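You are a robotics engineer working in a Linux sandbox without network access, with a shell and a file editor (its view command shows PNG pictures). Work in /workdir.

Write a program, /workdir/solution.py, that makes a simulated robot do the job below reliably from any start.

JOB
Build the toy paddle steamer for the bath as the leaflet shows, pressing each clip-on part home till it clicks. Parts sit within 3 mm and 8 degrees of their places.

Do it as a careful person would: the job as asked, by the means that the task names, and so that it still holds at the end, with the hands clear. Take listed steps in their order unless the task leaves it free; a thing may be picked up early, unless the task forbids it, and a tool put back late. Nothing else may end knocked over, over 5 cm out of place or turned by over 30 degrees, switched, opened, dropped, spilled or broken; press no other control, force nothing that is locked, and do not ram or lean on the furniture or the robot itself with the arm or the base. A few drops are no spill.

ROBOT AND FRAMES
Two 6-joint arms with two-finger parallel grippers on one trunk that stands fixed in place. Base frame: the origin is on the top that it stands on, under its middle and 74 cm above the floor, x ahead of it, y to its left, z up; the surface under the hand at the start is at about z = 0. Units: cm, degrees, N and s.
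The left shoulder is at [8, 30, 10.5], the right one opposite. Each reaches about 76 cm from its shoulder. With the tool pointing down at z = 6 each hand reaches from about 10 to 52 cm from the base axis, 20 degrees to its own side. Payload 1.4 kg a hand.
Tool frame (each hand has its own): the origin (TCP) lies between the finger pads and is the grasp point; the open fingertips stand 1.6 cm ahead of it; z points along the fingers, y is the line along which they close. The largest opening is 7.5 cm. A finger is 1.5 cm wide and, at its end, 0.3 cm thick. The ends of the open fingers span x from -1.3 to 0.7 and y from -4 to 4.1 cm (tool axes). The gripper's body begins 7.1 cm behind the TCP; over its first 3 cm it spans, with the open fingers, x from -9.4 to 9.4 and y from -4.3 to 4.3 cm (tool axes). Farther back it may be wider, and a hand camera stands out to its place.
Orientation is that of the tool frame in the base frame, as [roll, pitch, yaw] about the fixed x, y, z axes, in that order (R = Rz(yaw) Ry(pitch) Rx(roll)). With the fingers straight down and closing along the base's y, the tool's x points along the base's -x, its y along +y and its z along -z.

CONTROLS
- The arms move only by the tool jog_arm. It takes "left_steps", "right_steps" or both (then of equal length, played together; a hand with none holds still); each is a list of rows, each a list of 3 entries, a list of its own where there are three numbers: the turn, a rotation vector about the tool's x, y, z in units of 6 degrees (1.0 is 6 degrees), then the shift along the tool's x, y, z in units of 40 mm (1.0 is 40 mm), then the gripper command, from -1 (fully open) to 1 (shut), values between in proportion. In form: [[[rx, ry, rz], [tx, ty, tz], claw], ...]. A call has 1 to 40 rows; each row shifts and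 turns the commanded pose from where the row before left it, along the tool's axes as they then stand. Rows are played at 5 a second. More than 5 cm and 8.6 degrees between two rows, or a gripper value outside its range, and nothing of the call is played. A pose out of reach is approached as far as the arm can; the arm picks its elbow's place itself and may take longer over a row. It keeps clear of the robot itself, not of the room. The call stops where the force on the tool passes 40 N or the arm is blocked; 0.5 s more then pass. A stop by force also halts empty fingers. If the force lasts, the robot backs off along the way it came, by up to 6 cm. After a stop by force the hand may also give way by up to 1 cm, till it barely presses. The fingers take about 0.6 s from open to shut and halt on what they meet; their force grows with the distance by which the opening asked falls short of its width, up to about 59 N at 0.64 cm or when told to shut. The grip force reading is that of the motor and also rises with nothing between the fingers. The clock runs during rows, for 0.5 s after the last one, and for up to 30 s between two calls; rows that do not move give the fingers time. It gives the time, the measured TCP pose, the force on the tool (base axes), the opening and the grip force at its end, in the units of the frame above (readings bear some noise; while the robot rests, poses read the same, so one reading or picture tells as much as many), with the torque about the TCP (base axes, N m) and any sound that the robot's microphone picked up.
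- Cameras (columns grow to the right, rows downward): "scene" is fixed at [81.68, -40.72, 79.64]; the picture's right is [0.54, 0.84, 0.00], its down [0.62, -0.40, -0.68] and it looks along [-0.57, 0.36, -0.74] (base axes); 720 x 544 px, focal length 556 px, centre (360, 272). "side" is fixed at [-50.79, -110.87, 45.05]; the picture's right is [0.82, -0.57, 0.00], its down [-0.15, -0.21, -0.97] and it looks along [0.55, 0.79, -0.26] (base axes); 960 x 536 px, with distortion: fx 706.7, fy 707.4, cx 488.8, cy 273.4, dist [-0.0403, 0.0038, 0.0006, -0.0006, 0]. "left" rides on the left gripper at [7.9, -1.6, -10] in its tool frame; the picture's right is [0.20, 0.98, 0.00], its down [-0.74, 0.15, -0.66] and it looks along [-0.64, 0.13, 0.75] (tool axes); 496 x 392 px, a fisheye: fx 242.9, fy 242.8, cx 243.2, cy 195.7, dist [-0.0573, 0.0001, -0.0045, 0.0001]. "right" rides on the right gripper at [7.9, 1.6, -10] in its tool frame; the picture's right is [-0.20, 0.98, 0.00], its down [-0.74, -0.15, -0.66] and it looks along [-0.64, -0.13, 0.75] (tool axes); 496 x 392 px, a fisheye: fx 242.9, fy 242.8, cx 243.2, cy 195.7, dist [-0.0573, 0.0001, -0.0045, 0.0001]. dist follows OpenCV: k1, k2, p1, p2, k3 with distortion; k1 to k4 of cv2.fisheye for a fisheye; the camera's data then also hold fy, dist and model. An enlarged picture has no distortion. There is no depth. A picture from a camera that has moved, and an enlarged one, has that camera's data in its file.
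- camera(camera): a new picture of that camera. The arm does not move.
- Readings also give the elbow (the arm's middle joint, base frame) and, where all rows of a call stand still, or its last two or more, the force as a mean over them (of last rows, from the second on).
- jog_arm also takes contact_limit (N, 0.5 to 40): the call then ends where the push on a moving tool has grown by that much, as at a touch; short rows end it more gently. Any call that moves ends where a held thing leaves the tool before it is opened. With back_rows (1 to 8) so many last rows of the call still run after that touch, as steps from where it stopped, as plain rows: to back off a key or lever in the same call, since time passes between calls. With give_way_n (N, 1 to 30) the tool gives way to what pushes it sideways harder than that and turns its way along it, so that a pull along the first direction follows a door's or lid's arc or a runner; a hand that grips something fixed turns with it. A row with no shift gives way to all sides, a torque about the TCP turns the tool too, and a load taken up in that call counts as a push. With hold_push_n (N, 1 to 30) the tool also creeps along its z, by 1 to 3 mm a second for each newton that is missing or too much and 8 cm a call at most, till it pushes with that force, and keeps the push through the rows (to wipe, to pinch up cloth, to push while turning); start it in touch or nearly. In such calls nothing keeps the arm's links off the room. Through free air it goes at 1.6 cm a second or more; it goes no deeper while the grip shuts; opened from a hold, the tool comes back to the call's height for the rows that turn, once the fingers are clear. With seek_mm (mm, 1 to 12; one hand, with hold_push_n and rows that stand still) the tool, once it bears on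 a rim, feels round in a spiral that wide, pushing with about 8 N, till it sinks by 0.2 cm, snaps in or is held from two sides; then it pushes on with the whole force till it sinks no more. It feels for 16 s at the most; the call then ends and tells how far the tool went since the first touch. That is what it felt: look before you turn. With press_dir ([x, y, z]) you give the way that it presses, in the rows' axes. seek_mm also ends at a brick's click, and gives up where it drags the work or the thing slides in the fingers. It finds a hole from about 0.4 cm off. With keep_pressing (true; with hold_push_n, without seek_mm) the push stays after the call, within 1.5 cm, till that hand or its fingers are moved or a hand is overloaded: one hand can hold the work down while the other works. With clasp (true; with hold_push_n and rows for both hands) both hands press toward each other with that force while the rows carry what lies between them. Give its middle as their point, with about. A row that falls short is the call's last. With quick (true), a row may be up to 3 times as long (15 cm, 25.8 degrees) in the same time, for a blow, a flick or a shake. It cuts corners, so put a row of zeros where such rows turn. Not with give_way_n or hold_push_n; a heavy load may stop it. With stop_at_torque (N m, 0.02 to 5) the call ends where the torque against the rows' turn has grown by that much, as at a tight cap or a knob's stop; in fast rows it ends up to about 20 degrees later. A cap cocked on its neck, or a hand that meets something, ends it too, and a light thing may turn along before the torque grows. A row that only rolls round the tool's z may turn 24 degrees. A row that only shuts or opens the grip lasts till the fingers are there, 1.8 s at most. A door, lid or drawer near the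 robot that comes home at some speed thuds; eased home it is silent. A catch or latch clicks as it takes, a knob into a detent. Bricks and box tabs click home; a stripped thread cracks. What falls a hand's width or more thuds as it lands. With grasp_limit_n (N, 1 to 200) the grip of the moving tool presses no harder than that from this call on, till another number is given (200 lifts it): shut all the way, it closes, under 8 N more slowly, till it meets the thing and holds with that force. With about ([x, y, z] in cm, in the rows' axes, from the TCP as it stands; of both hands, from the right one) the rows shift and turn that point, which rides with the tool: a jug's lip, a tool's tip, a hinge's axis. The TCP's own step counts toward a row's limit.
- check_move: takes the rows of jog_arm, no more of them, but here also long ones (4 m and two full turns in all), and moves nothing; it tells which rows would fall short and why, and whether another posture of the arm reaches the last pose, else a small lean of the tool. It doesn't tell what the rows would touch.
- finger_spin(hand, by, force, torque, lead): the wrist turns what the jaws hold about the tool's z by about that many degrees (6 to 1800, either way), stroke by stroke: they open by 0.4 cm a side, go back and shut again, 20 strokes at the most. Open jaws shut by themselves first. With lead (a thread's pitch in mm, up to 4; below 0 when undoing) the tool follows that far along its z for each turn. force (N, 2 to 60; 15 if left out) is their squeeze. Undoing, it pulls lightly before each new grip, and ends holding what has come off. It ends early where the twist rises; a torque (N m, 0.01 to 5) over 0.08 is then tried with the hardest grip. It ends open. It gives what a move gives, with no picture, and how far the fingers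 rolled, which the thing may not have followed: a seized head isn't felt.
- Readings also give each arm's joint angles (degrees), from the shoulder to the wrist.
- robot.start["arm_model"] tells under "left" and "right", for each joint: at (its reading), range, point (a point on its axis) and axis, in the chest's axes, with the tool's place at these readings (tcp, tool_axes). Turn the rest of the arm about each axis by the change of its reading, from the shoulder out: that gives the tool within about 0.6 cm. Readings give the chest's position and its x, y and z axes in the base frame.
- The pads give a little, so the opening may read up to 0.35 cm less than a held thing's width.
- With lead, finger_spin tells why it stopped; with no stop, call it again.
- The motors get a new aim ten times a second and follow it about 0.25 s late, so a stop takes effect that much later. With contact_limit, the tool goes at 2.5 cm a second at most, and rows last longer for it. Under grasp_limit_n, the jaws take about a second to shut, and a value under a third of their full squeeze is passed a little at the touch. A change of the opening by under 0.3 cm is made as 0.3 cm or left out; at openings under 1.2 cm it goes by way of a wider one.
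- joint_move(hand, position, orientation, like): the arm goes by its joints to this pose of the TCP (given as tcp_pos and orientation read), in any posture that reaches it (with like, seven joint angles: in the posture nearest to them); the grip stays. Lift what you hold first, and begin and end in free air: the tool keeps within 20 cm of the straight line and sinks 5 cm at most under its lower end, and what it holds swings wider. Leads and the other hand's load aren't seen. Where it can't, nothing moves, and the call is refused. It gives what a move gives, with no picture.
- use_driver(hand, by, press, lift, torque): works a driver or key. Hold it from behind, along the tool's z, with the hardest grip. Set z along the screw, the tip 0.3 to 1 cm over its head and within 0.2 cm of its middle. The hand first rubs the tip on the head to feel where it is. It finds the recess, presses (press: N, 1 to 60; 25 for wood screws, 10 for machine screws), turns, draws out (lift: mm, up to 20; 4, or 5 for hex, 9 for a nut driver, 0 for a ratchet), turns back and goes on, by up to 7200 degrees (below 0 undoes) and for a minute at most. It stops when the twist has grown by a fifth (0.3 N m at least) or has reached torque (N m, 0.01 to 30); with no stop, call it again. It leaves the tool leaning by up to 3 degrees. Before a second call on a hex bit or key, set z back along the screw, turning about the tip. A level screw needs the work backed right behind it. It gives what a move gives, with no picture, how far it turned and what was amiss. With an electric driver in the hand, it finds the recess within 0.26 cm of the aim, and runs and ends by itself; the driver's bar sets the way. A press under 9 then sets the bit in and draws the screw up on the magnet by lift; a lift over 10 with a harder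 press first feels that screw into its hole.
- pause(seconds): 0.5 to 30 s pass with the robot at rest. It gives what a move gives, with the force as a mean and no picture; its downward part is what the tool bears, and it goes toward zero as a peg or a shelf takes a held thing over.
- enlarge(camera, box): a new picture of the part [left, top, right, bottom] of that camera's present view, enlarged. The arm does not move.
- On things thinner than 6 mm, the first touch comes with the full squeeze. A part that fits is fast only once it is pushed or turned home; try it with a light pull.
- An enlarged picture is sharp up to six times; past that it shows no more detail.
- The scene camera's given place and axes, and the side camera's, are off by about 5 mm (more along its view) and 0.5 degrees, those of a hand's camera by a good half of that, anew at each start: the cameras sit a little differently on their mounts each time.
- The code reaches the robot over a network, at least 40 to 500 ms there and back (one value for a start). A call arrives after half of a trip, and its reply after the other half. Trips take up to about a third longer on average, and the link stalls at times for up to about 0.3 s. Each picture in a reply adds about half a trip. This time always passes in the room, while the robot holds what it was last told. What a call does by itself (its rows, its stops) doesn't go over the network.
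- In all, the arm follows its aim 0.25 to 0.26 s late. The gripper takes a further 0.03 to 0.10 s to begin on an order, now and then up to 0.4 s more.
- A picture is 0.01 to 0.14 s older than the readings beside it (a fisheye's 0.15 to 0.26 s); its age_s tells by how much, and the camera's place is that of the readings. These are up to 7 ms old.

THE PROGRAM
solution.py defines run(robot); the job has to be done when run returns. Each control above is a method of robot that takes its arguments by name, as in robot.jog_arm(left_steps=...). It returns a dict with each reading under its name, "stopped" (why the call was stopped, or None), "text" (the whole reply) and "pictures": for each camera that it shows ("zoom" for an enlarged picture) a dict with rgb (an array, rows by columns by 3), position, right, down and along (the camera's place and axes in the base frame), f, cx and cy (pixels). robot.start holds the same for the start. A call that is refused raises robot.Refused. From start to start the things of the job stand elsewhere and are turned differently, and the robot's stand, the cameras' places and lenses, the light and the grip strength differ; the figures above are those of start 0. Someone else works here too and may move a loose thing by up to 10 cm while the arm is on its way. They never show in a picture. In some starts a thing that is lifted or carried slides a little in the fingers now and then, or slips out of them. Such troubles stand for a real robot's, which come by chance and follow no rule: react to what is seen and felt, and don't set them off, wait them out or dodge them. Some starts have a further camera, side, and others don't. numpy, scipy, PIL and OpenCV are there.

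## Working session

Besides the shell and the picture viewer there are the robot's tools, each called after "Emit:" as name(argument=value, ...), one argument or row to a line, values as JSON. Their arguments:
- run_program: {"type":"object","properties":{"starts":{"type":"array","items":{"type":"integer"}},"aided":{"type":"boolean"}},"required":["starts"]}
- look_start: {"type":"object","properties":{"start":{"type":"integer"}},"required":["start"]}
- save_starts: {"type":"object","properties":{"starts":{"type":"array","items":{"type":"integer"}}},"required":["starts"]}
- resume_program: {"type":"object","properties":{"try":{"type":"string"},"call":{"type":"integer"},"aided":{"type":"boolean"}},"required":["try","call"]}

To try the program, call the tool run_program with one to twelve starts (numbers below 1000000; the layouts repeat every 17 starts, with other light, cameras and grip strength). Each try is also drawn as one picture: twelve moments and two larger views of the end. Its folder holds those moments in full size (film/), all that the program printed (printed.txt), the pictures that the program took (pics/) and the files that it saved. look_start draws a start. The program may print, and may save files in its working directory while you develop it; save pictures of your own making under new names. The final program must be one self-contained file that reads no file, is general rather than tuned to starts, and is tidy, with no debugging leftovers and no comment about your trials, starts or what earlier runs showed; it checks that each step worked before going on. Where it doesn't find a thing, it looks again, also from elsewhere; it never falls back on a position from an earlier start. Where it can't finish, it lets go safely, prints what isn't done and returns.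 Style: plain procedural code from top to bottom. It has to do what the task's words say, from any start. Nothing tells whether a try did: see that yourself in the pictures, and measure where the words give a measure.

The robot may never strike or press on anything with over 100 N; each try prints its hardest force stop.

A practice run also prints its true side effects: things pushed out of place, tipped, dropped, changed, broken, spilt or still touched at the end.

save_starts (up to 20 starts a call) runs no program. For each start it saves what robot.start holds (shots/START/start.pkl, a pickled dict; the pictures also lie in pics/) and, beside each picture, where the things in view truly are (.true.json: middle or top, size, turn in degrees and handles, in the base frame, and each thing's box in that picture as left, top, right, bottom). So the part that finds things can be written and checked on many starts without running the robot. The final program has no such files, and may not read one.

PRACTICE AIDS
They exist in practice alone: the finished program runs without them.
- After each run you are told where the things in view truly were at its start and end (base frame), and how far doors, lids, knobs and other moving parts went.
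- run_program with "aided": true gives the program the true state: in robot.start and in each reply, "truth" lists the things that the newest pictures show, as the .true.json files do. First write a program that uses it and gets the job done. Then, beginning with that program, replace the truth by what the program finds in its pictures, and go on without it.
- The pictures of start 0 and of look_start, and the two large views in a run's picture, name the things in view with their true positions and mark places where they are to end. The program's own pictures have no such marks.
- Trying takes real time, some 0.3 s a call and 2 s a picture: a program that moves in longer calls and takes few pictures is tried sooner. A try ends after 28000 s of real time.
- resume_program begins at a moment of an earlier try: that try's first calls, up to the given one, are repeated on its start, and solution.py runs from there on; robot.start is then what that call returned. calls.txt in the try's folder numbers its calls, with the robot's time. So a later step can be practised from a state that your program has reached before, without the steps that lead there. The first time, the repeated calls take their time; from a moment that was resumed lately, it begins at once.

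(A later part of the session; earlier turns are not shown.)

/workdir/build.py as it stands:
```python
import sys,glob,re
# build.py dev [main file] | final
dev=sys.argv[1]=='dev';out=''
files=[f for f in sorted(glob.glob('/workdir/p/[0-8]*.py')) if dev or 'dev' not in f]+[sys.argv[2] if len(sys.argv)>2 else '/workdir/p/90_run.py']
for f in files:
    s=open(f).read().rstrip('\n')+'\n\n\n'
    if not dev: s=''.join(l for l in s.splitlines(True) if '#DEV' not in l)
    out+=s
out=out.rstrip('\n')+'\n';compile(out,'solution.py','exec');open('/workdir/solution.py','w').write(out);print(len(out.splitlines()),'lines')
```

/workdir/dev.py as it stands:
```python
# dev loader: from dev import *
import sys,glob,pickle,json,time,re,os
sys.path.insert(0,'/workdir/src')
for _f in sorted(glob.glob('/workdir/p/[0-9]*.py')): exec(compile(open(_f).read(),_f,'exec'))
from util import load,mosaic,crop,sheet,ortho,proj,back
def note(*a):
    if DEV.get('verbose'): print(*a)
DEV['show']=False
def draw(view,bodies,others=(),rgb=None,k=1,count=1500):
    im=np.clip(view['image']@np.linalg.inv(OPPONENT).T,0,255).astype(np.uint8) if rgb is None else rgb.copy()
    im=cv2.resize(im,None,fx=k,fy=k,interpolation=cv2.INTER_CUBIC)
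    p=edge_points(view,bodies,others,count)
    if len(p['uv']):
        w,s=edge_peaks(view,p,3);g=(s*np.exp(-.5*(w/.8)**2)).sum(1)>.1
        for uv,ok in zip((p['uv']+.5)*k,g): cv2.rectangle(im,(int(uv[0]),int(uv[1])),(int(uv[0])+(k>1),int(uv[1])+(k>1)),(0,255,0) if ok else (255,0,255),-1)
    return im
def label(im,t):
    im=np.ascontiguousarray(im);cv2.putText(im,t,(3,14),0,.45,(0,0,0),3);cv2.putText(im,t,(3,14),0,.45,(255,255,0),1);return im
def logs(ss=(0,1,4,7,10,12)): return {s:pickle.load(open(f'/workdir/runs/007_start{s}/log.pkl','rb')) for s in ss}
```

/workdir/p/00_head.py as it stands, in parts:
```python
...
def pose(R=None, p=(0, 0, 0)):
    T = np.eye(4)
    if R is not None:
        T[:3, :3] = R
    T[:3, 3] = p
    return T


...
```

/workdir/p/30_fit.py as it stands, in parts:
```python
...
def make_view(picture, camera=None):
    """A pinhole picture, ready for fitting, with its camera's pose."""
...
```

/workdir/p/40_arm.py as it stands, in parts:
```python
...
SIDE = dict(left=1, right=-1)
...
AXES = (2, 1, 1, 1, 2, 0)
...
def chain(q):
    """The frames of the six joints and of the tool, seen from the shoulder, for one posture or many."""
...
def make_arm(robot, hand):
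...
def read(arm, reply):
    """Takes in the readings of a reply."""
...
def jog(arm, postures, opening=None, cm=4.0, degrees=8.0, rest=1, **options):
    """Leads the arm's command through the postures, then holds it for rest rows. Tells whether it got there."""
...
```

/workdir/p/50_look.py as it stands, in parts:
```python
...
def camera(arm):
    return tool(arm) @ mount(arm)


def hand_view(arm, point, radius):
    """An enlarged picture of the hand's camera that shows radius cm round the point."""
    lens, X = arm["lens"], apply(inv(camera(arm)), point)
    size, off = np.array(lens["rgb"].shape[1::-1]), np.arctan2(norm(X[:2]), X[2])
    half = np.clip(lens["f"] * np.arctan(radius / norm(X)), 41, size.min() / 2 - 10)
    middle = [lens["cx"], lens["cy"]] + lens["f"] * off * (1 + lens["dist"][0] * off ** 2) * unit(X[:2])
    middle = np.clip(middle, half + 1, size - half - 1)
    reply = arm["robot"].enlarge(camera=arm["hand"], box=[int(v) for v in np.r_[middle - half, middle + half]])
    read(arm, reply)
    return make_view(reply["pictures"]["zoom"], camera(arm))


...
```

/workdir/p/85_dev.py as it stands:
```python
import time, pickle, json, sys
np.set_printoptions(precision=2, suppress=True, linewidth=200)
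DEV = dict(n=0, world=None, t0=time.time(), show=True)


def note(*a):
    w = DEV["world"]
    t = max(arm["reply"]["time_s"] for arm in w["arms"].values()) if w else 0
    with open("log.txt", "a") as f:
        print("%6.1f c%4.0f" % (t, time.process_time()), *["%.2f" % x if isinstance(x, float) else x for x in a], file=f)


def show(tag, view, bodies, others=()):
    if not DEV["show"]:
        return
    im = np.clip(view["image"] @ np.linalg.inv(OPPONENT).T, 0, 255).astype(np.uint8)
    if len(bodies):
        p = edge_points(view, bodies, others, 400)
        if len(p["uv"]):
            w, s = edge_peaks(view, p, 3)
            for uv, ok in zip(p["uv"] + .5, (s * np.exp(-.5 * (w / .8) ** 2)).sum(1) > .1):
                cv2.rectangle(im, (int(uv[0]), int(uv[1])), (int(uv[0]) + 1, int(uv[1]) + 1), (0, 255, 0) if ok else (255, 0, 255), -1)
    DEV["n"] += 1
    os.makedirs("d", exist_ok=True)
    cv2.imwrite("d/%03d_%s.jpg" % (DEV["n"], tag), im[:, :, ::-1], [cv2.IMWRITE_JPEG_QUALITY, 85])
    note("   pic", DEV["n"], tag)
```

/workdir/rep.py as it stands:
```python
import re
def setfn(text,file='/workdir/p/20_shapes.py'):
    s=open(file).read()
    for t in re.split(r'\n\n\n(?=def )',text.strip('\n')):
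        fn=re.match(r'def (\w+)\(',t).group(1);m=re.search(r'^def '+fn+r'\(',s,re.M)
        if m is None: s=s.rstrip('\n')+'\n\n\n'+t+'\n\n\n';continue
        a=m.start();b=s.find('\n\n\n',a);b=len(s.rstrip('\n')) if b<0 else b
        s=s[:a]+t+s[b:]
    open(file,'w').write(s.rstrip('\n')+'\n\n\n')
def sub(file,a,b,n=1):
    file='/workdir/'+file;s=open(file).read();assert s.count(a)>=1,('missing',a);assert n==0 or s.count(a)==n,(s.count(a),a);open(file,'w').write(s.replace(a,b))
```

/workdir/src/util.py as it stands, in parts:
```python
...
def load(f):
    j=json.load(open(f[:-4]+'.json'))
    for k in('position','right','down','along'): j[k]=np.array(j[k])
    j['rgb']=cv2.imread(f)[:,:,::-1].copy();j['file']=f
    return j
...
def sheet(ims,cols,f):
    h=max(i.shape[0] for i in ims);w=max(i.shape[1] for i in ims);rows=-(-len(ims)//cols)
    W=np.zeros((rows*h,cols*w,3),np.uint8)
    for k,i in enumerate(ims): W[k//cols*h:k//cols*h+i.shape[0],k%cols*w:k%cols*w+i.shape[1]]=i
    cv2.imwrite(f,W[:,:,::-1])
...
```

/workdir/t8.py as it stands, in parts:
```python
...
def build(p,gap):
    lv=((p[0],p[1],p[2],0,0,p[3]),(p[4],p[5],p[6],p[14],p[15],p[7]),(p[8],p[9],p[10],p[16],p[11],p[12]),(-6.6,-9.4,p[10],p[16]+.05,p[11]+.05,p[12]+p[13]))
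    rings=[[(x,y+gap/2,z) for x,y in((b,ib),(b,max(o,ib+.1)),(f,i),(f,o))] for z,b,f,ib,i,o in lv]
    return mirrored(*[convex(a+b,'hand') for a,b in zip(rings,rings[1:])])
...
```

Emit:
run_program(
  starts=[1,4,8],
  aided=true,
)

```text
start 1: the program crashed; ended at 15 s after 6 calls; force stops 0; side effects: none; picture: runs/009_start1/film.png
truly, at the start (base frame, cm): ballast weight middle [53.1, 30.9, 1.6], turned 6.0 degrees; clockwork motor middle [45.8, 34.0, 3.2], turned -34.0 degrees; paddle shaft middle [36.5, 11.6, 3.5], turned 64.0 degrees; boat deck middle [28.6, -7.5, 2.5], turned -90.0 degrees; life ring middle [24.3, 10.4, 1.3], turned 78.0 degrees; life ring middle [23.7, 34.9, 0.4], turned 81.0 degrees; cargo barrel middle [45.7, 24.6, 2.2], turned -96.0 degrees; lookout basket middle [29.3, 26.6, 1.7], turned 14.0 degrees; winding knob middle [38.7, 25.1, 1.5], turned -37.0 degrees; boat cabin middle [47.4, -30.0, 2.9], turned -90.0 degrees; paddle guard middle [32.1, -31.6, 2.1], turned -136.0 degrees; boat funnel middle [40.8, -23.1, 1.9], turned 90.0 degrees; paddle guard middle [16.1, -12.7, 1.2], turned -92.0 degrees; boat funnel middle [48.3, -50.5, 1.0], turned 79.0 degrees; wheelhouse middle [42.3, -47.0, 2.1], turned 29.0 degrees; wheelhouse roof middle [31.2, -24.0, 1.7], turned 91.0 degrees
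truly, at the end (base frame, cm): ballast weight middle [53.1, 30.9, 1.6], turned 6.0 degrees; clockwork motor middle [45.8, 34.0, 3.2], turned -34.0 degrees; paddle shaft middle [36.5, 11.6, 3.5], turned 64.0 degrees; boat deck middle [28.6, -7.5, 2.5], turned -90.0 degrees; life ring middle [24.3, 10.4, 1.3], turned 78.0 degrees; life ring middle [23.7, 34.9, 0.4], turned 81.0 degrees; cargo barrel middle [45.7, 24.6, 2.2], turned -96.0 degrees; lookout basket middle [29.3, 26.6, 1.7], turned 14.0 degrees; winding knob middle [38.7, 25.1, 1.5], turned -37.0 degrees; boat cabin middle [47.4, -30.0, 2.9], turned -90.0 degrees; paddle guard middle [32.1, -31.6, 2.1], turned -136.0 degrees; boat funnel middle [40.8, -23.1, 1.9], turned 90.0 degrees; paddle guard middle [16.1, -12.7, 1.2], turned -92.0 degrees; boat funnel middle [48.3, -50.5, 1.0], turned 79.0 degrees; wheelhouse middle [42.3, -47.0, 2.1], turned 29.0 degrees; wheelhouse roof middle [31.2, -24.0, 1.7], turned 91.0 degrees
Traceback (most recent call last):
  File "solution.py", line 1268, in run
    if k == 0: find_mount(arm)
               ~~~~~~~~~~^^^^^
  File "solution.py", line 1118, in find_mount
    view, T = hand_view(arm, apply(tool(arm), [-1, 0, -1]), 8), tool(arm)
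              ~~~~~~~~~^^^^^^^^^^^^^^^^^^^^^^^^^^^^^^^^^^^^^^^
  File "solution.py", line 1112, in hand_view
    read(arm, reply)
    ~~~~^^^^^^^^^^^^
  File "solution.py", line 865, in read
    q = solve(inv(arm["shoulder"]) @ tool_reading(hand, reply))
                                     ~~~~~~~~~~~~^^^^^^^^^^^^^
  File "solution.py", line 848, in tool_reading
    R = Rotation.from_euler("xyz", reply[hand + "_orientation"], degrees=True).as_matrix()
                                   ~~~~~^^^^^^^^^^^^^^^^^^^^^^^
KeyError: 'left_orientation'

start 4: the program crashed; ended at 14 s after 6 calls; force stops 0; side effects: none; picture: runs/009_start4/film.png
truly, at the start (base frame, cm): ballast weight middle [32.5, 15.8, 2.1], turned 106.0 degrees; clockwork motor middle [47.3, 28.6, 3.6], turned 102.0 degrees; paddle shaft middle [43.4, 13.4, 3.5], turned -90.0 degrees; boat deck middle [28.6, -7.5, 2.5], turned -90.0 degrees; life ring middle [16.5, 7.7, 0.4], turned 96.0 degrees; life ring middle [10.0, 16.0, 0.4], turned 135.0 degrees; cargo barrel middle [52.5, 17.4, 1.3], turned -107.0 degrees; lookout basket middle [27.3, 31.3, 1.7], turned 3.0 degrees; winding knob middle [38.3, 26.5, 1.5], turned -157.0 degrees; boat cabin middle [47.6, -33.1, 2.9], turned 79.0 degrees; paddle guard middle [36.3, -36.2, 2.1], turned 179.0 degrees; boat funnel middle [50.0, -18.0, 1.9], turned 164.0 degrees; paddle guard middle [17.1, -19.4, 1.2], turned 140.0 degrees; boat funnel middle [45.2, -43.7, 1.9], turned -33.0 degrees; wheelhouse middle [50.6, -42.6, 2.4], turned 161.0 degrees; wheelhouse roof middle [31.9, -24.6, 1.7], turned 23.0 degrees
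truly, at the end (base frame, cm): ballast weight middle [32.5, 15.8, 2.1], turned 106.0 degrees; clockwork motor middle [47.3, 28.6, 3.6], turned 102.0 degrees; paddle shaft middle [43.4, 13.4, 3.5], turned -90.0 degrees; boat deck middle [28.6, -7.5, 2.5], turned -90.0 degrees; life ring middle [16.5, 7.7, 0.4], turned 96.0 degrees; life ring middle [10.0, 16.0, 0.4], turned 135.0 degrees; cargo barrel middle [52.5, 17.4, 1.3], turned -107.0 degrees; lookout basket middle [27.3, 31.3, 1.7], turned 3.0 degrees; winding knob middle [38.3, 26.5, 1.5], turned -157.0 degrees; boat cabin middle [47.6, -33.1, 2.9], turned 79.0 degrees; paddle guard middle [36.3, -36.2, 2.1], turned 179.0 degrees; boat funnel middle [50.0, -18.0, 1.9], turned 164.0 degrees; paddle guard middle [17.1, -19.4, 1.2], turned 140.0 degrees; boat funnel middle [45.2, -43.7, 1.9], turned -33.0 degrees; wheelhouse middle [50.6, -42.6, 2.4], turned 161.0 degrees; wheelhouse roof middle [31.9, -24.6, 1.7], turned 23.0 degrees
Traceback (most recent call last):
  File "solution.py", line 1268, in run
    if k == 0: find_mount(arm)
               ~~~~~~~~~~^^^^^
  File "solution.py", line 1118, in find_mount
    view, T = hand_view(arm, apply(tool(arm), [-1, 0, -1]), 8), tool(arm)
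              ~~~~~~~~~^^^^^^^^^^^^^^^^^^^^^^^^^^^^^^^^^^^^^^^
  File "solution.py", line 1112, in hand_view
    read(arm, reply)
    ~~~~^^^^^^^^^^^^
  File "solution.py", line 865, in read
    q = solve(inv(arm["shoulder"]) @ tool_reading(hand, reply))
                                     ~~~~~~~~~~~~^^^^^^^^^^^^^
  File "solution.py", line 848, in tool_reading
    R = Rotation.from_euler("xyz", reply[hand + "_orientation"], degrees=True).as_matrix()
                                   ~~~~~^^^^^^^^^^^^^^^^^^^^^^^
KeyError: 'left_orientation'

start 8: the program crashed; ended at 14 s after 6 calls; force stops 0; side effects: none; picture: runs/009_start8/film.png
truly, at the start (base frame, cm): ballast weight middle [44.3, 24.9, 2.1], turned 60.0 degrees; clockwork motor middle [53.8, 25.0, 2.7], turned -103.0 degrees; paddle shaft middle [43.4, 13.4, 3.5], turned -90.0 degrees; boat deck middle [22.1, -4.1, 1.7], turned 148.0 degrees; life ring middle [21.0, 6.4, 1.1], turned 143.0 degrees; life ring middle [28.1, 34.8, 0.4], turned 142.0 degrees; cargo barrel middle [39.9, 23.3, 2.2], turned -176.0 degrees; lookout basket middle [19.8, 31.3, 0.8], turned 180.0 degrees; winding knob middle [50.2, 34.2, 0.6], turned -30.0 degrees; boat cabin middle [37.4, -39.8, 2.9], turned 89.0 degrees; paddle guard middle [31.4, -29.5, 2.4], turned -90.0 degrees; boat funnel middle [39.4, -27.0, 3.2], turned -90.0 degrees; paddle guard middle [21.9, -24.2, 2.1], turned -66.0 degrees; boat funnel middle [36.5, -31.6, 1.9], turned -4.0 degrees; wheelhouse middle [50.0, -38.0, 2.4], turned 106.0 degrees; wheelhouse roof middle [50.0, -46.8, 1.4], turned 178.0 degrees
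truly, at the end (base frame, cm): ballast weight middle [44.3, 24.9, 2.1], turned 60.0 degrees; clockwork motor middle [53.8, 25.0, 2.7], turned -103.0 degrees; paddle shaft middle [43.4, 13.4, 3.5], turned -90.0 degrees; boat deck middle [22.1, -4.1, 1.7], turned 148.0 degrees; life ring middle [21.0, 6.4, 1.1], turned 143.0 degrees; life ring middle [28.1, 34.8, 0.4], turned 142.0 degrees; cargo barrel middle [39.9, 23.3, 2.2], turned -176.0 degrees; lookout basket middle [19.8, 31.3, 0.8], turned 180.0 degrees; winding knob middle [50.2, 34.2, 0.6], turned -30.0 degrees; boat cabin middle [37.4, -39.8, 2.9], turned 89.0 degrees; paddle guard middle [31.4, -29.5, 2.4], turned -90.0 degrees; boat funnel middle [39.4, -27.0, 3.2], turned -90.0 degrees; paddle guard middle [21.9, -24.2, 2.1], turned -66.0 degrees; boat funnel middle [36.5, -31.6, 1.9], turned -4.0 degrees; wheelhouse middle [50.0, -38.0, 2.4], turned 106.0 degrees; wheelhouse roof middle [50.0, -46.8, 1.4], turned 178.0 degrees
Traceback (most recent call last):
  File "solution.py", line 1268, in run
    if k == 0: find_mount(arm)
               ~~~~~~~~~~^^^^^
  File "solution.py", line 1118, in find_mount
    view, T = hand_view(arm, apply(tool(arm), [-1, 0, -1]), 8), tool(arm)
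              ~~~~~~~~~^^^^^^^^^^^^^^^^^^^^^^^^^^^^^^^^^^^^^^^
  File "solution.py", line 1112, in hand_view
    read(arm, reply)
    ~~~~^^^^^^^^^^^^
  File "solution.py", line 865, in read
    q = solve(inv(arm["shoulder"]) @ tool_reading(hand, reply))
                                     ~~~~~~~~~~~~^^^^^^^^^^^^^
  File "solution.py", line 848, in tool_reading
    R = Rotation.from_euler("xyz", reply[hand + "_orientation"], degrees=True).as_matrix()
                                   ~~~~~^^^^^^^^^^^^^^^^^^^^^^^
KeyError: 'left_orientation'
```

```bash
cd /workdir; python - <<'E'
from rep import *
sub('p/50_look.py','''    read(arm, reply)
    return make_view(reply["pictures"]["zoom"], camera(arm))''','''    return make_view(reply["pictures"]["zoom"], camera(arm))''')
s=open('build.py').read().replace("out=out.rstrip('\\n')+'\\n';","""if dev: out+='''_run = run


def run(robot):
    import traceback
    try:
        _run(robot)
    except Exception:
        note(traceback.format_exc());print("CRASH", traceback.format_exc().splitlines()[-1])
'''
out=out.rstrip('\\n')+'\\n';""")
open('build.py','w').write(s)
E
python build.py dev x/e1.py; cat runs/009_start*/log.txt | grep -v pic
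```

```text
1312 lines
   7.5 c   1 hull 0.72 0.78
   7.5 c   1 boat [43.36 -7.8   0.9 ] [  0.37  -0.31 -90.06] [42.92 -7.22  1.62]
   7.5 c   1 gaze [-49.9   11.43   3.57  55.06   1.56  -4.29] 31.94
   7.5 c   1 travel left [-49.9   11.43   3.57  55.06   1.56  -4.29] 11 short -2.40
   7.3 c   1 hull 0.41 0.50
   7.3 c   1 boat [38.1  -8.19  0.9 ] [ -1.     0.82 -88.07] [38.37 -7.97  0.65]
   7.3 c   1 gaze [-54.84   4.33  11.61  54.13   1.67  -4.6 ] 32.87
   7.3 c   1 travel left [-54.84   4.33  11.61  54.13   1.67  -4.6 ] 11 short -2.40
   7.2 c   1 hull 0.34 0.47
   7.2 c   1 boat [42.15 -7.29  0.9 ] [ -0.61  -0.42 -90.6 ] [42.18 -7.29  0.92]
   7.2 c   1 gaze [-50.31   8.83   6.62  54.6    1.51  -4.15] 32.40
   7.2 c   1 travel left [-50.31   8.83   6.62  54.6    1.51  -4.15] 11 short -2.40
```

Emit:
run_program(
  starts=[1,4],
  aided=true,
)

```text
start 1: the program ran to its end; ended at 246 s after 200 calls; force stops 8, the hardest at 55 N; side effects: none; picture: runs/010_start1/film.png
truly, at the start (base frame, cm): ballast weight middle [53.1, 30.9, 1.6], turned 6.0 degrees; clockwork motor middle [45.8, 34.0, 3.2], turned -34.0 degrees; paddle shaft middle [36.5, 11.6, 3.5], turned 64.0 degrees; boat deck middle [28.6, -7.5, 2.5], turned -90.0 degrees; life ring middle [24.3, 10.4, 1.3], turned 78.0 degrees; life ring middle [23.7, 34.9, 0.4], turned 81.0 degrees; cargo barrel middle [45.7, 24.6, 2.2], turned -96.0 degrees; lookout basket middle [29.3, 26.6, 1.7], turned 14.0 degrees; winding knob middle [38.7, 25.1, 1.5], turned -37.0 degrees; boat cabin middle [47.4, -30.0, 2.9], turned -90.0 degrees; paddle guard middle [32.1, -31.6, 2.1], turned -136.0 degrees; boat funnel middle [40.8, -23.1, 1.9], turned 90.0 degrees; paddle guard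 middle [16.1, -12.7, 1.2], turned -92.0 degrees; boat funnel middle [48.3, -50.5, 1.0], turned 79.0 degrees; wheelhouse middle [42.3, -47.0, 2.1], turned 29.0 degrees; wheelhouse roof middle [31.2, -24.0, 1.7], turned 91.0 degrees
truly, at the end (base frame, cm): ballast weight middle [53.2, 30.9, 1.6], turned 6.0 degrees; clockwork motor middle [45.5, 33.8, 3.2], turned -33.0 degrees; paddle shaft middle [36.2, 10.1, 3.5], turned 64.0 degrees; boat deck middle [28.6, -7.5, 2.5], turned -90.0 degrees; life ring middle [24.3, 10.4, 1.3], turned 78.0 degrees; life ring middle [23.7, 34.9, 0.4], turned 81.0 degrees; cargo barrel middle [45.7, 24.6, 2.2], turned -96.0 degrees; lookout basket middle [29.3, 26.6, 1.7], turned 14.0 degrees; winding knob middle [38.7, 25.1, 1.5], turned -37.0 degrees; boat cabin middle [47.4, -30.0, 2.9], turned -90.0 degrees; paddle guard middle [32.2, -31.6, 2.1], turned -136.0 degrees; boat funnel middle [40.8, -23.1, 1.9], turned 90.0 degrees; paddle guard middle [16.1, -12.7, 1.2], turned -92.0 degrees; boat funnel middle [48.3, -50.5, 1.0], turned 79.0 degrees; wheelhouse middle [42.3, -47.0, 2.1], turned 29.0 degrees; wheelhouse roof middle [31.2, -24.0, 1.7], turned 91.0 degrees

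start 4: the program ran to its end; ended at 222 s after 192 calls; force stops 0; side effects: none; picture: runs/010_start4/film.png
truly, at the start (base frame, cm): ballast weight middle [32.5, 15.8, 2.1], turned 106.0 degrees; clockwork motor middle [47.3, 28.6, 3.6], turned 102.0 degrees; paddle shaft middle [43.4, 13.4, 3.5], turned -90.0 degrees; boat deck middle [28.6, -7.5, 2.5], turned -90.0 degrees; life ring middle [16.5, 7.7, 0.4], turned 96.0 degrees; life ring middle [10.0, 16.0, 0.4], turned 135.0 degrees; cargo barrel middle [52.5, 17.4, 1.3], turned -107.0 degrees; lookout basket middle [27.3, 31.3, 1.7], turned 3.0 degrees; winding knob middle [38.3, 26.5, 1.5], turned -157.0 degrees; boat cabin middle [47.6, -33.1, 2.9], turned 79.0 degrees; paddle guard middle [36.3, -36.2, 2.1], turned 179.0 degrees; boat funnel middle [50.0, -18.0, 1.9], turned 164.0 degrees; paddle guard middle [17.1, -19.4, 1.2], turned 140.0 degrees; boat funnel middle [45.2, -43.7, 1.9], turned -33.0 degrees; wheelhouse middle [50.6, -42.6, 2.4], turned 161.0 degrees; wheelhouse roof middle [31.9, -24.6, 1.7], turned 23.0 degrees
truly, at the end (base frame, cm): ballast weight middle [32.5, 15.8, 2.1], turned 106.0 degrees; clockwork motor middle [47.3, 28.6, 3.6], turned 102.0 degrees; paddle shaft middle [43.4, 13.4, 3.5], turned -90.0 degrees; boat deck middle [28.6, -7.5, 2.5], turned -90.0 degrees; life ring middle [16.5, 7.7, 0.4], turned 96.0 degrees; life ring middle [10.0, 16.0, 0.4], turned 135.0 degrees; cargo barrel middle [52.5, 17.4, 1.3], turned -107.0 degrees; lookout basket middle [27.3, 31.3, 1.7], turned 3.0 degrees; winding knob middle [38.3, 26.5, 1.5], turned -157.0 degrees; boat cabin middle [47.6, -33.1, 2.9], turned 79.0 degrees; paddle guard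 middle [36.3, -36.2, 2.1], turned 179.0 degrees; boat funnel middle [50.1, -17.6, 1.9], turned 77.0 degrees; paddle guard middle [17.1, -19.4, 1.2], turned 140.0 degrees; boat funnel middle [45.5, -43.4, 1.9], turned 54.0 degrees; wheelhouse middle [50.6, -42.6, 2.4], turned 161.0 degrees; wheelhouse roof middle [31.9, -24.6, 1.7], turned 23.0 degrees
```

```bash
cd /workdir; grep -v -e pic -e gaze -e travel runs/010_start4/log.txt | cut -c 14- | head -76 | grep -v -e '^z2.[24]' ; grep -e locate -e mount -e errors runs/010_start*/log.txt | cut -c 14-150 | grep -v pic | tail -26
```

```text
hull 0.36 0.46
boat [37.9  -7.77  0.9 ] [  0.95  -0.2  -97.68] [40.05 -5.97 -1.14]
mount left 0.55 [ 0.08  0.21 -0.27]
locate left reach 9.33 support 0.47 n 479 [-2.28  1.17  6.76] [4.15 0.69 0.63] chi 7.6
locate left reach 8.87 support 0.74 n 590 [-1.18  0.57  8.6 ] [4.59 0.41 0.4 ] chi 15.2
locate left reach 1.00 support 0.75 n 457 [-1.05 -1.05  0.69] [0.54 0.02 0.37] chi 12.7
locate left reach 0.36 support 0.78 n 367 [ 0.19 -0.31  0.06] [-0.14  0.1  -0.05] chi 6.0
locate left reach 0.39 support 0.76 n 573 [ 0.08 -0.15  0.07] [-0.19 -0.09 -0.12] chi 7.0
errors [-6.9  -0.51  0.64 -0.44  0.03  1.64  0.72 -0.3  -0.46] [ 0.54  3.82 -0.13] [-0.07  0.11 -0.  ] [-0.04 -0.21  0.28]
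locate left reach 0.42 support 0.80 n 649 [0.31 0.05 0.15] [-0.19  0.08 -0.12] chi 7.5
settle 0 (0.3, 0, 0) [ 0.93  0.34  1.39 -0.51  0.84  0.48 -0.73  0.67  0.27 -1.06  0.42  0.07]
settle 0 (0, 0.15, 0) [-0.53  1.28 -0.81  0.04 -0.52 -0.73  0.7  -0.92 -0.12  1.05 -0.57  0.29]
settle 0 (-0.1, -0.1, -0.2) [-0.44 -0.58 -1.19  0.37  0.21 -0.17 -0.44 -0.52  0.82 -0.38 -0.12  0.72]
settle 1 (0.3, 0, 0) [ 1.37  0.61  0.2  -0.87 -0.43  0.57 -0.41  0.74 -0.31 -0.07  0.29 -0.22]
settle 1 (0, 0.15, 0) [-0.05  0.39  0.29 -0.05  0.38  0.39  0.67 -0.4  -0.72 -0.32 -1.01  0.57]
settle 1 (-0.1, -0.1, -0.2) [-0.55  0.13 -0.57 -0.35  0.1  -0.37 -0.08 -0.14 -0.27  0.3  -0.29 -0.06]
z2.6 tip 1.23 lag [ 0.06 -0.2   0.22 -0.43  0.14 -0.27] [ 0.09 -0.02 -0.03] [0.72 0.28 1.53] None
z2.0 tip 0.61 lag [-0.01 -0.19  0.16 -0.3   0.1  -0.23] [ 0.05 -0.03 -0.01] [-0.06  0.32  1.87] None
z1.8 tip 0.41 lag [ 0.03 -0.13  0.11 -0.31  0.1  -0.19] [ 0.08 -0.04 -0.01] [-0.62  0.68  1.44] None
z1.6 tip 0.30 lag [ 0.01 -0.06  0.28 -0.54  0.1  -0.21] [ 0.07 -0.04 -0.1 ] [-0.19  0.2   1.69] None
z1.4 tip 0.03 lag [ 0.02 -0.22  0.24 -0.35  0.1  -0.2 ] [ 0.04 -0.01 -0.03] [-0.13  0.33  1.61] None
z1.2 tip -0.03 lag [ 0.01 -0.13  0.5  -0.81  0.12 -0.21] [ 0.06 -0.02 -0.17] [ 0.56 -0.36  7.93] None
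z1.0 tip -0.06 lag [ 0.15  0.21  0.64 -1.18  0.09 -0.17] [ 0.12  0.   -0.34] [ 2.08  0.17 16.31] None
z0.8 tip -0.11 lag [ 0.06  0.42  0.83 -1.68  0.12 -0.26] [ 0.15 -0.06 -0.49] [ 0.98 -0.14 23.75] None
z0.6 tip -0.30 lag [ 0.06  0.41  0.84 -2.09  0.1  -0.25] [ 0.27 -0.18 -0.5 ] [ 1.16  0.23 25.57] None
z0.2 tip -0.45 lag [ 0.12  0.63  1.26 -3.03  0.14 -0.17] [ 0.38 -0.2  -0.75] [ 2.02  0.65 34.  ] None
locate left reach 0.33 support 0.79 n 586 [-0.01 -0.28 -0.06] [-0.06 -0.01 -0.12] chi 5.8
settle 0 (0.3, 0, 0) [-0.65 -0.26  0.88 -1.14 -0.19  0.48 -0.73  0.57  0.39 -0.84  1.93 -1.6 ]
settle 0 (0, 0.15, 0) [-1.23  0.46 -1.33 -0.43 -0.37 -0.33  0.91 -0.15  0.59  0.52 -0.72  1.38]
settle 0 (-0.1, -0.1, -0.2) [ 0.47  0.12 -1.47  1.54 -0.86  0.64  1.17 -1.33  1.64 -0.31 -0.41  0.85]
settle 1 (0.3, 0, 0) [-0.    0.8  -0.28 -0.09  0.92 -0.48 -1.02 -0.07 -0.7  -0.85  0.42 -0.89]
settle 1 (0, 0.15, 0) [-0.46 -0.48  0.67  1.27 -0.5   0.27  0.03 -0.76  1.28  0.72  0.59  0.1 ]
settle 1 (-0.1, -0.1, -0.2) [-0.41 -1.09 -0.48 -0.97 -0.   -0.65 -0.44  0.94 -0.34 -0.75  0.78 -1.04]
z2.6 tip 0.99 lag [ 0.43 -0.04 -0.17 -0.29 -0.04  0.08] [ 0.24 -0.03  0.17] [ 1.92 -0.18  1.08] None
z2.0 tip 0.60 lag [ 0.37  0.2   0.18 -0.77 -0.04  0.02] [ 0.21 -0.03 -0.04] [0.02 0.55 1.81] None
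z1.8 tip 0.59 lag [ 0.36  0.39  0.56 -1.34 -0.03  0.01] [ 0.21 -0.03 -0.23] [0.01 0.68 1.79] None
z1.6 tip 0.57 lag [ 0.35  0.57  0.92 -1.88 -0.03 -0.  ] [ 0.21 -0.03 -0.41] [-0.04  0.51  1.89] None
z1.4 tip 0.57 lag [ 0.33  0.69  1.39 -2.56  0.01  0.  ] [ 0.22 -0.03 -0.61] [-0.01  0.69  1.51] None
z1.2 tip 0.56 lag [ 0.32  0.9   1.76 -3.15  0.01 -0.01] [ 0.22 -0.03 -0.8 ] [0.22 0.67 1.45] None
z1.0 tip 0.55 lag [ 0.31  1.12  2.14 -3.74  0.02 -0.02] [ 0.22 -0.03 -0.99] [-0.07  0.68  1.2 ] None
z0.8 tip 0.55 lag [ 0.29  1.41  2.51 -4.39  0.03 -0.03] [ 0.23 -0.04 -1.19] [-0.2   0.59  1.31] None
z0.6 tip 0.55 lag [ 0.28  1.65  2.9  -5.03  0.04 -0.04] [ 0.23 -0.04 -1.39] [-0.18  1.28  0.86] None
z0.2 tip 0.54 lag [ 0.26  2.17  3.65 -6.29  0.05 -0.06] [ 0.23 -0.04 -1.78] [-0.8  1.6  1. ] None
z-0.2 tip 0.54 lag [ 0.24  2.73  4.41 -7.61  0.06 -0.08] [ 0.23 -0.04 -2.18] [-0.8  0.7  0.6] None
z-0.6 tip 0.54 lag [ 0.21  3.34  5.16 -8.97  0.08 -0.1 ] [ 0.23 -0.04 -2.58] [-0.9  1.6  0.6] None
z-1.0 tip 0.54 lag [  0.19   4.     5.9  -10.37   0.09  -0.12] [ 0.23 -0.04 -2.98] [-1.   1.1  0.8] None
z-1.5 tip 0.53 lag [  0.16   4.88   6.8  -12.14   0.1   -0.14] [ 0.23 -0.04 -3.47] [0.5 1.1 0.9] None
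mount right 0.56 [-0.09 -0.08 -0.19]
locate right reach 8.53 support 0.33 n 365 [-0.94  4.36  4.5 ] [-0.36  0.39 -0.18] chi 19.1
locate right reach 8.04 support 0.75 n 584 [ 1.7  -1.33  7.54] [4.84 1.01 1.  ] chi 35.7
locate right reach 0.96 support 0.31 n 649 [-0.7  -0.93 -1.  ] [ 0.03 -0.34 -0.42] chi 29.2
locate right reach 0.63 support 0.80 n 328 [ 2.39 -1.29 -0.31] [0.53 0.2  0.55] chi 24.1
locate right reach 0.56 support 0.79 n 329 [ 1.16 -0.94  0.09] [ 0.07 -0.01  0.6 ] chi 19.7
errors [-6.3  -0.32  1.46  1.52 -0.13  0.64 -0.69 -0.98 -0.43] [-5.92  4.29 -0.21] [-0.22 -0.1   0.02] [0.09 0.08 0.2 ]
locate right reach 0.83 support 0.81 n 964 [-0.99  0.2   0.31] [0.32 0.04 0.26] chi 12.8
settle 0 (0.3, 0, 0) [ 0.68 -0.45  1.33 -0.8  -0.32  0.64 -1.02  0.4   0.06 -1.    0.6  -0.14]
settle 0 (0, 0.15, 0) [-0.56  0.92 -0.47  0.03  0.04 -0.47  0.95 -0.78  0.31  1.08 -0.41  0.3 ]
settle 0 (-0.1, -0.1, -0.2) [-0.14 -0.37 -1.21 -0.97  0.22 -0.11  0.38 -0.1   0.77  0.38 -0.1   0.58]
settle 1 (0.3, 0, 0) [ 1.12 -1.06  0.24 -0.42  0.27 -0.54 -0.48  0.65 -0.24 -0.96  0.82  0.13]
settle 1 (0, 0.15, 0) [-0.19  0.57  0.09 -0.01  0.44  0.19 -0.03  0.24  0.29  1.48 -1.43  0.1 ]
settle 1 (-0.1, -0.1, -0.2) [-1.45  0.29  0.06 -1.19  0.83 -0.03  0.64 -0.41 -0.95  1.3  -0.9   0.39]
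z2.6 tip 1.30 lag [-0.29  0.01  0.2  -0.45 -0.08 -0.08] [-0.02 -0.15 -0.09] [1.17 0.03 1.15] None
z2.0 tip 0.73 lag [-0.19  0.09  0.23 -0.46 -0.08 -0.07] [-0.02 -0.11 -0.13] [0.14 0.24 1.93] None
z1.8 tip 0.51 lag [-0.2  -0.07  0.33 -0.39 -0.08 -0.08] [-0.07 -0.07 -0.11] [ 0.3  -0.16  1.37] None
z1.6 tip 0.33 lag [-0.13  0.09  0.24 -0.37 -0.07 -0.1 ] [-0.04 -0.06 -0.13] [0.17 0.67 1.55] None
z1.4 tip 0.11 lag [-0.29  0.    0.25 -0.39 -0.06 -0.16] [-0.07 -0.12 -0.11] [-0.09 -0.08  1.98] None
z1.2 tip -0.01 lag [-0.14  0.11  0.35 -0.71 -0.09 -0.01] [ 0.01 -0.1  -0.19] [0.72 0.04 6.99] None
z1.0 tip -0.06 lag [-0.24  0.24  0.61 -1.2  -0.07 -0.11] [ 0.02 -0.15 -0.34] [ 0.18  0.04 13.48] None
z0.8 tip -0.09 lag [-0.21  0.55  0.77 -1.56 -0.08 -0.07] [ 0.04 -0.15 -0.51] [ 0.72  0.07 20.51] None
z0.6 tip -0.22 lag [-0.25  0.69  0.8  -2.03 -0.08 -0.12] [ 0.16 -0.26 -0.57] [ 0.41  0.06 25.05] None
t1/log.txt: 131.2 c   3 locate right reach 8.88 support 0.76 n 351 [-0.07  1.42  0.16] [-1.5   0.01 -0.19] chi 1.1
t1/log.txt: 135.0 c   3 locate right reach 0.83 support 0.78 n 602 [-0.09 -0.12 -0.04] [0.45 0.18 0.15] chi 23.3
t1/log.txt: 139.9 c   3 locate right reach 0.43 support 0.74 n 666 [-0.16  0.27  0.16] [-0.15 -0.16  0.12] chi 7.2
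t1/log.txt: 143.3 c   4 locate right reach 0.30 support 0.72 n 328 [ 0.14  0.14 -0.01] [-0.12  0.04 -0.02] chi 3.5
t1/log.txt: 145.7 c   4 locate right reach 0.42 support 0.57 n 356 [0.31 0.06 0.17] [ 0.05  0.06 -0.26] chi 10.2
t1/log.txt: 145.7 c   4 errors [-0.26  0.94 -0.33 -1.78 -0.47 -0.78  0.1  -0.23 -0.04] [ 0.07 -0.17 -0.21] [0.33 0.1  0.47] [-0.07 -0.14 
t1/log.txt: 149.5 c   4 locate right reach 0.66 support 0.81 n 967 [-1.16  1.    0.18] [-0.48 -0.14  0.09] chi 22.6
t1/log.txt: 198.2 c   4 locate right reach 0.30 support 0.79 n 985 [0.03 0.2  0.21] [-0.14 -0.02 -0.06] chi 5.6
t4/log.txt:  14.1 c   2 mount left 0.55 [ 0.08  0.21 -0.27]
t4/log.txt:  14.1 c   2 locate left reach 9.33 support 0.47 n 479 [-2.28  1.17  6.76] [4.15 0.69 0.63] chi 7.6
t4/log.txt:  17.5 c   2 locate left reach 8.87 support 0.74 n 590 [-1.18  0.57  8.6 ] [4.59 0.41 0.4 ] chi 15.2
t4/log.txt:  22.4 c   2 locate left reach 1.00 support 0.75 n 457 [-1.05 -1.05  0.69] [0.54 0.02 0.37] chi 12.7
t4/log.txt:  25.5 c   2 locate left reach 0.36 support 0.78 n 367 [ 0.19 -0.31  0.06] [-0.14  0.1  -0.05] chi 6.0
t4/log.txt:  27.7 c   2 locate left reach 0.39 support 0.76 n 573 [ 0.08 -0.15  0.07] [-0.19 -0.09 -0.12] chi 7.0
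t4/log.txt:  27.7 c   2 errors [-6.9  -0.51  0.64 -0.44  0.03  1.64  0.72 -0.3  -0.46] [ 0.54  3.82 -0.13] [-0.07  0.11 -0.  ] [-0.04 -0.
t4/log.txt:  30.4 c   2 locate left reach 0.42 support 0.80 n 649 [0.31 0.05 0.15] [-0.19  0.08 -0.12] chi 7.5
t4/log.txt:  71.2 c   3 locate left reach 0.33 support 0.79 n 586 [-0.01 -0.28 -0.06] [-0.06 -0.01 -0.12] chi 5.8
t4/log.txt: 121.5 c   3 mount right 0.56 [-0.09 -0.08 -0.19]
t4/log.txt: 121.5 c   3 locate right reach 8.53 support 0.33 n 365 [-0.94  4.36  4.5 ] [-0.36  0.39 -0.18] chi 19.1
t4/log.txt: 124.9 c   3 locate right reach 8.04 support 0.75 n 584 [ 1.7  -1.33  7.54] [4.84 1.01 1.  ] chi 35.7
t4/log.txt: 129.7 c   4 locate right reach 0.96 support 0.31 n 649 [-0.7  -0.93 -1.  ] [ 0.03 -0.34 -0.42] chi 29.2
t4/log.txt: 132.8 c   4 locate right reach 0.63 support 0.80 n 328 [ 2.39 -1.29 -0.31] [0.53 0.2  0.55] chi 24.1
t4/log.txt: 135.0 c   4 locate right reach 0.56 support 0.79 n 329 [ 1.16 -0.94  0.09] [ 0.07 -0.01  0.6 ] chi 19.7
t4/log.txt: 135.0 c   4 errors [-6.3  -0.32  1.46  1.52 -0.13  0.64 -0.69 -0.98 -0.43] [-5.92  4.29 -0.21] [-0.22 -0.1   0.02] [0.09 0.08
t4/log.txt: 139.1 c   4 locate right reach 0.83 support 0.81 n 964 [-0.99  0.2   0.31] [0.32 0.04 0.26] chi 12.8
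t4/log.txt: 180.0 c   4 locate right reach 0.32 support 0.79 n 999 [-0.09 -0.06  0.3 ] [ 0.05 -0.07 -0.04] chi 4.7
```

```bash
cd /workdir; cat > t12.py <<'E'
from dev import *
for s in (1,4):
    L=pickle.load(open(f'runs/010_start{s}/log.pkl','rb'))
    for h in SIDE:
        for tilt in (8,35):
            l=[e for e in L if e[0]==h and e[1]==tilt]
            print(s,h,tilt,l[-1][2],'q',l[-1][4],'lag',l[-1][3]-l[-1][4],'F',np.array(l[-1][7]),'Tq',l[-1][8],l[-1][5][:3,3])
            A=[];Y=[]
            for e in l:
                fr=chain(e[4]);ax=np.array([fr[j,:3,a] for j,a in enumerate(AXES)]);J=np.cross(ax,fr[6,:3,3]-fr[:6,:3,3])/100
                A.append(-(J@e[7]+ax@e[8]));Y.append(np.radians(e[3]-e[4]))
            A=np.array(A);Y=np.array(Y);k=np.abs(np.array([e[7][2] for e in l]))>5
            if k.sum()>1: print('   K',[round(np.polyfit(Y[k,j],A[k,j],1)[0],1) for j in (1,2,3)],A[k][-1]/Y[k][-1])
ims=[cv2.imread(f)[:,:,::-1] for f in sorted(glob.glob('runs/010_start4/d/*'))[:3]]
sheet([cv2.resize(i,(int(400*i.shape[1]/i.shape[0]),400)) for i in ims],3,'v/a.jpg')
E
python t12.py; grep -v None runs/010_start1/log.txt | grep lag | head -3
```

```text
1 left 8 z0.2 q [-27.57   4.53  33.77  46.05  -1.95   1.52] lag [-0.06  1.01  0.81 -2.69  0.07 -0.38] F [ 1.34  0.61 29.24] Tq [0.04, -0.02, -0.06] [28.98 17.47  1.88]
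   K [np.float64(351.5), np.float64(328.0), np.float64(18.3)] [208.94 385.15 456.43   7.85 -81.22  11.46]
1 left 35 z-1.5 q [-28.09 -17.82  61.56   5.08  -1.76   0.98] lag [0. 0. 0. 0. 0. 0.] F [-14.89   8.9   34.95] Tq [0.07, 0.07, 0.07] [31.73 15.83  2.3 ]
   K [np.float64(-174.1), np.float64(-260.2), np.float64(3.7)] [-inf  inf  inf  inf -inf  inf]
1 right 8 z-1.5 q [-29.69  -8.12  44.63  47.39  -0.17   1.6 ] lag [0. 0. 0. 0. 0. 0.] F [-0.9 -0.3 18.6] Tq [-0.04, -0.02, -0.03] [ 24.17 -40.47   2.1 ]
   K [np.float64(-265.6), np.float64(-225.6), np.float64(-3.1)] [ inf  inf  inf -inf  inf  inf]
1 right 35 z-1.5 q [-26.95 -32.85  50.2   46.23  -2.27   2.55] lag [ -2.42   0.07  21.92 -29.03   0.97  -1.96] F [ 2.2 -1.9  2.6] Tq [0.13, 0.28, 0.01] [ 24.33 -40.07   7.61]
4 left 8 z0.2 q [-31.72  -6.64  44.5   45.6    0.42 -10.65] lag [ 0.12  0.63  1.26 -3.03  0.14 -0.17] F [ 2.02  0.65 34.  ] Tq [0.07, 0.14, -0.03] [22.16 20.74  1.85]
   K [np.float64(355.6), np.float64(409.6), np.float64(10.7)] [-144.65  561.84  347.25    6.64   -7.59   22.05]
4 left 35 z-1.5 q [-37.09 -35.83  64.73  27.55   7.71 -13.77] lag [  0.16   4.88   6.8  -12.14   0.1   -0.14] F [0.5 1.1 0.9] Tq [0.02, 0.12, -0.03] [22.31 20.58  2.87]
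4 right 8 z0.2 q [-29.    -5.77  43.1   43.78  -0.84   0.88] lag [-0.23  0.76  1.09 -2.89 -0.09 -0.1 ] F [ 0.42  0.39 29.21] Tq [0.14, 0.18, -0.04] [ 16.34 -37.85   1.82]
   K [np.float64(345.9), np.float64(390.7), np.float64(9.4)] [ 19.9  423.3  336.58   7.28  45.43  29.57]
4 right 35 z0.2 q [-28.92 -33.98  66.28  18.72  -1.49   0.61] lag [ 0.07  0.89  0.9   0.21  0.07 -0.09] F [-13.86   7.7   31.37] Tq [0.12, 0.2, -0.02] [ 17.17 -38.65   1.98]
   K [np.float64(253.7), np.float64(363.7), np.float64(-6.0)] [ 60.24 328.42 398.61  10.03 115.42 -11.99]
 118.0 c   3 z-0.2 tip 0.01 lag [0. 0. 0. 0. 0. 0.] [0. 0. 0.] [-15.21   9.04  35.26] stopped in row 3 (left hand): the force on the tool passed its limit at 46 N (the readings are from after the stop); the commanded pose is now the measured one
 119.3 c   3 z-0.6 tip -0.01 lag [0. 0. 0. 0. 0. 0.] [0. 0. 0.] [-11.07   7.04  33.15] stopped in row 3 (left hand): the force on the tool passed its limit at 44 N (the readings are from after the stop); the commanded pose is now the measured one
 120.5 c   3 z-1.0 tip -0.00 lag [0. 0. 0. 0. 0. 0.] [0. 0. 0.] [-16.01   9.38  38.92] stopped in row 3 (left hand): the force on the tool passed its limit at 55 N (the readings are from after the stop); the commanded pose is now the measured one/workdir/t12.py:13: RuntimeWarning: divide by zero encountered in divide
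  if k.sum()>1: print('   K',[round(np.polyfit(Y[k,j],A[k,j],1)[0],1) for j in (1,2,3)],A[k][-1]/Y[k][-1])
```

View /workdir/v/a.jpg

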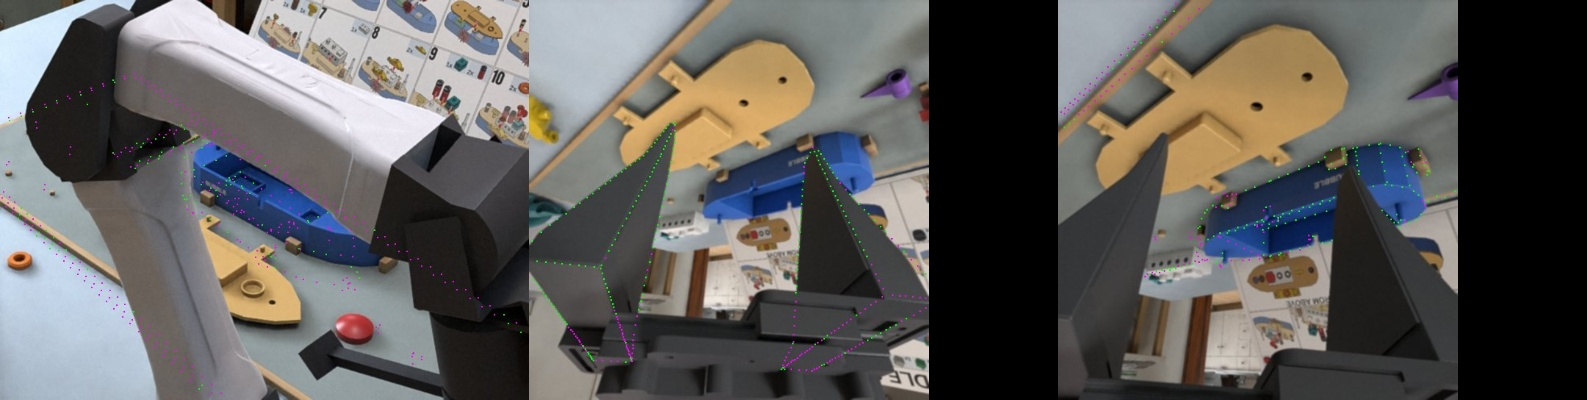

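```bash
cd /workdir
cat > x/e2.py <<'E'
def run(robot):
    world = DEV["world"] = dict(robot=robot, arms={h: make_arm(robot, h) for h in SIDE}, parts=[])
    arm = world["arms"]["left"];LOG = []
    q0 = np.array([-10, 22, -5, 55, 10, 30.])
    T = arm["shoulder"] @ chain(q0)[6]
    read(arm, robot.joint_move(hand="left", position=T[:3, 3].tolist(), orientation=Rotation.from_matrix(T[:3, :3]).as_euler("xyz", degrees=True).tolist()));arm["aim"] = q0
    for j in (0, 1, 2, 3, 4):
        for s in [1, .1, .1, .1, .1, -.1, -.1, -.1, -.1, -.1, -.1, -.1, -.1, .3, .3, .3, -.6, -.6, .1, -.6]:
            d = np.eye(6)[j] * s * (2 if j > 2 else 1)
            jog(arm, [arm["aim"] + d], rest=0);LOG.append((j, s, arm["aim"] - q0, arm["q"] - q0, arm["force"]))
    pickle.dump(LOG, open("log.pkl", "wb"))
E
python build.py dev x/e2.py
```

```text
1268 lines
```

Emit:
run_program(
  starts=[4],
)

```text
start 4: the program ran to its end; ended at 89 s after 101 calls; force stops 0; side effects: none; picture: runs/011_start4/film.png
truly, at the start (base frame, cm): ballast weight middle [32.5, 15.8, 2.1], turned 106.0 degrees; clockwork motor middle [47.3, 28.6, 3.6], turned 102.0 degrees; paddle shaft middle [43.4, 13.4, 3.5], turned -90.0 degrees; boat deck middle [28.6, -7.5, 2.5], turned -90.0 degrees; life ring middle [16.5, 7.7, 0.4], turned 96.0 degrees; life ring middle [10.0, 16.0, 0.4], turned 135.0 degrees; cargo barrel middle [52.5, 17.4, 1.3], turned -107.0 degrees; lookout basket middle [27.3, 31.3, 1.7], turned 3.0 degrees; winding knob middle [38.3, 26.5, 1.5], turned -157.0 degrees; boat cabin middle [47.6, -33.1, 2.9], turned 79.0 degrees; paddle guard middle [36.3, -36.2, 2.1], turned 179.0 degrees; boat funnel middle [50.0, -18.0, 1.9], turned 164.0 degrees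; paddle guard middle [17.1, -19.4, 1.2], turned 140.0 degrees; boat funnel middle [45.2, -43.7, 1.9], turned -33.0 degrees; wheelhouse middle [50.6, -42.6, 2.4], turned 161.0 degrees; wheelhouse roof middle [31.9, -24.6, 1.7], turned 23.0 degrees
truly, at the end (base frame, cm): ballast weight middle [32.5, 15.8, 2.1], turned 106.0 degrees; clockwork motor middle [47.3, 28.6, 3.6], turned 102.0 degrees; paddle shaft middle [43.4, 13.4, 3.5], turned -90.0 degrees; boat deck middle [28.6, -7.5, 2.5], turned -90.0 degrees; life ring middle [16.5, 7.7, 0.4], turned 96.0 degrees; life ring middle [10.0, 16.0, 0.4], turned 135.0 degrees; cargo barrel middle [52.5, 17.4, 1.3], turned -107.0 degrees; lookout basket middle [27.3, 31.3, 1.7], turned 3.0 degrees; winding knob middle [38.3, 26.5, 1.5], turned -157.0 degrees; boat cabin middle [47.6, -33.1, 2.9], turned 79.0 degrees; paddle guard middle [36.3, -36.2, 2.1], turned 179.0 degrees; boat funnel middle [50.0, -18.0, 1.9], turned 164.0 degrees; paddle guard middle [17.1, -19.4, 1.2], turned 140.0 degrees; boat funnel middle [45.2, -43.7, 1.9], turned -33.0 degrees; wheelhouse middle [50.6, -42.6, 2.4], turned 161.0 degrees; wheelhouse roof middle [31.9, -24.6, 1.7], turned 23.0 degrees
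```

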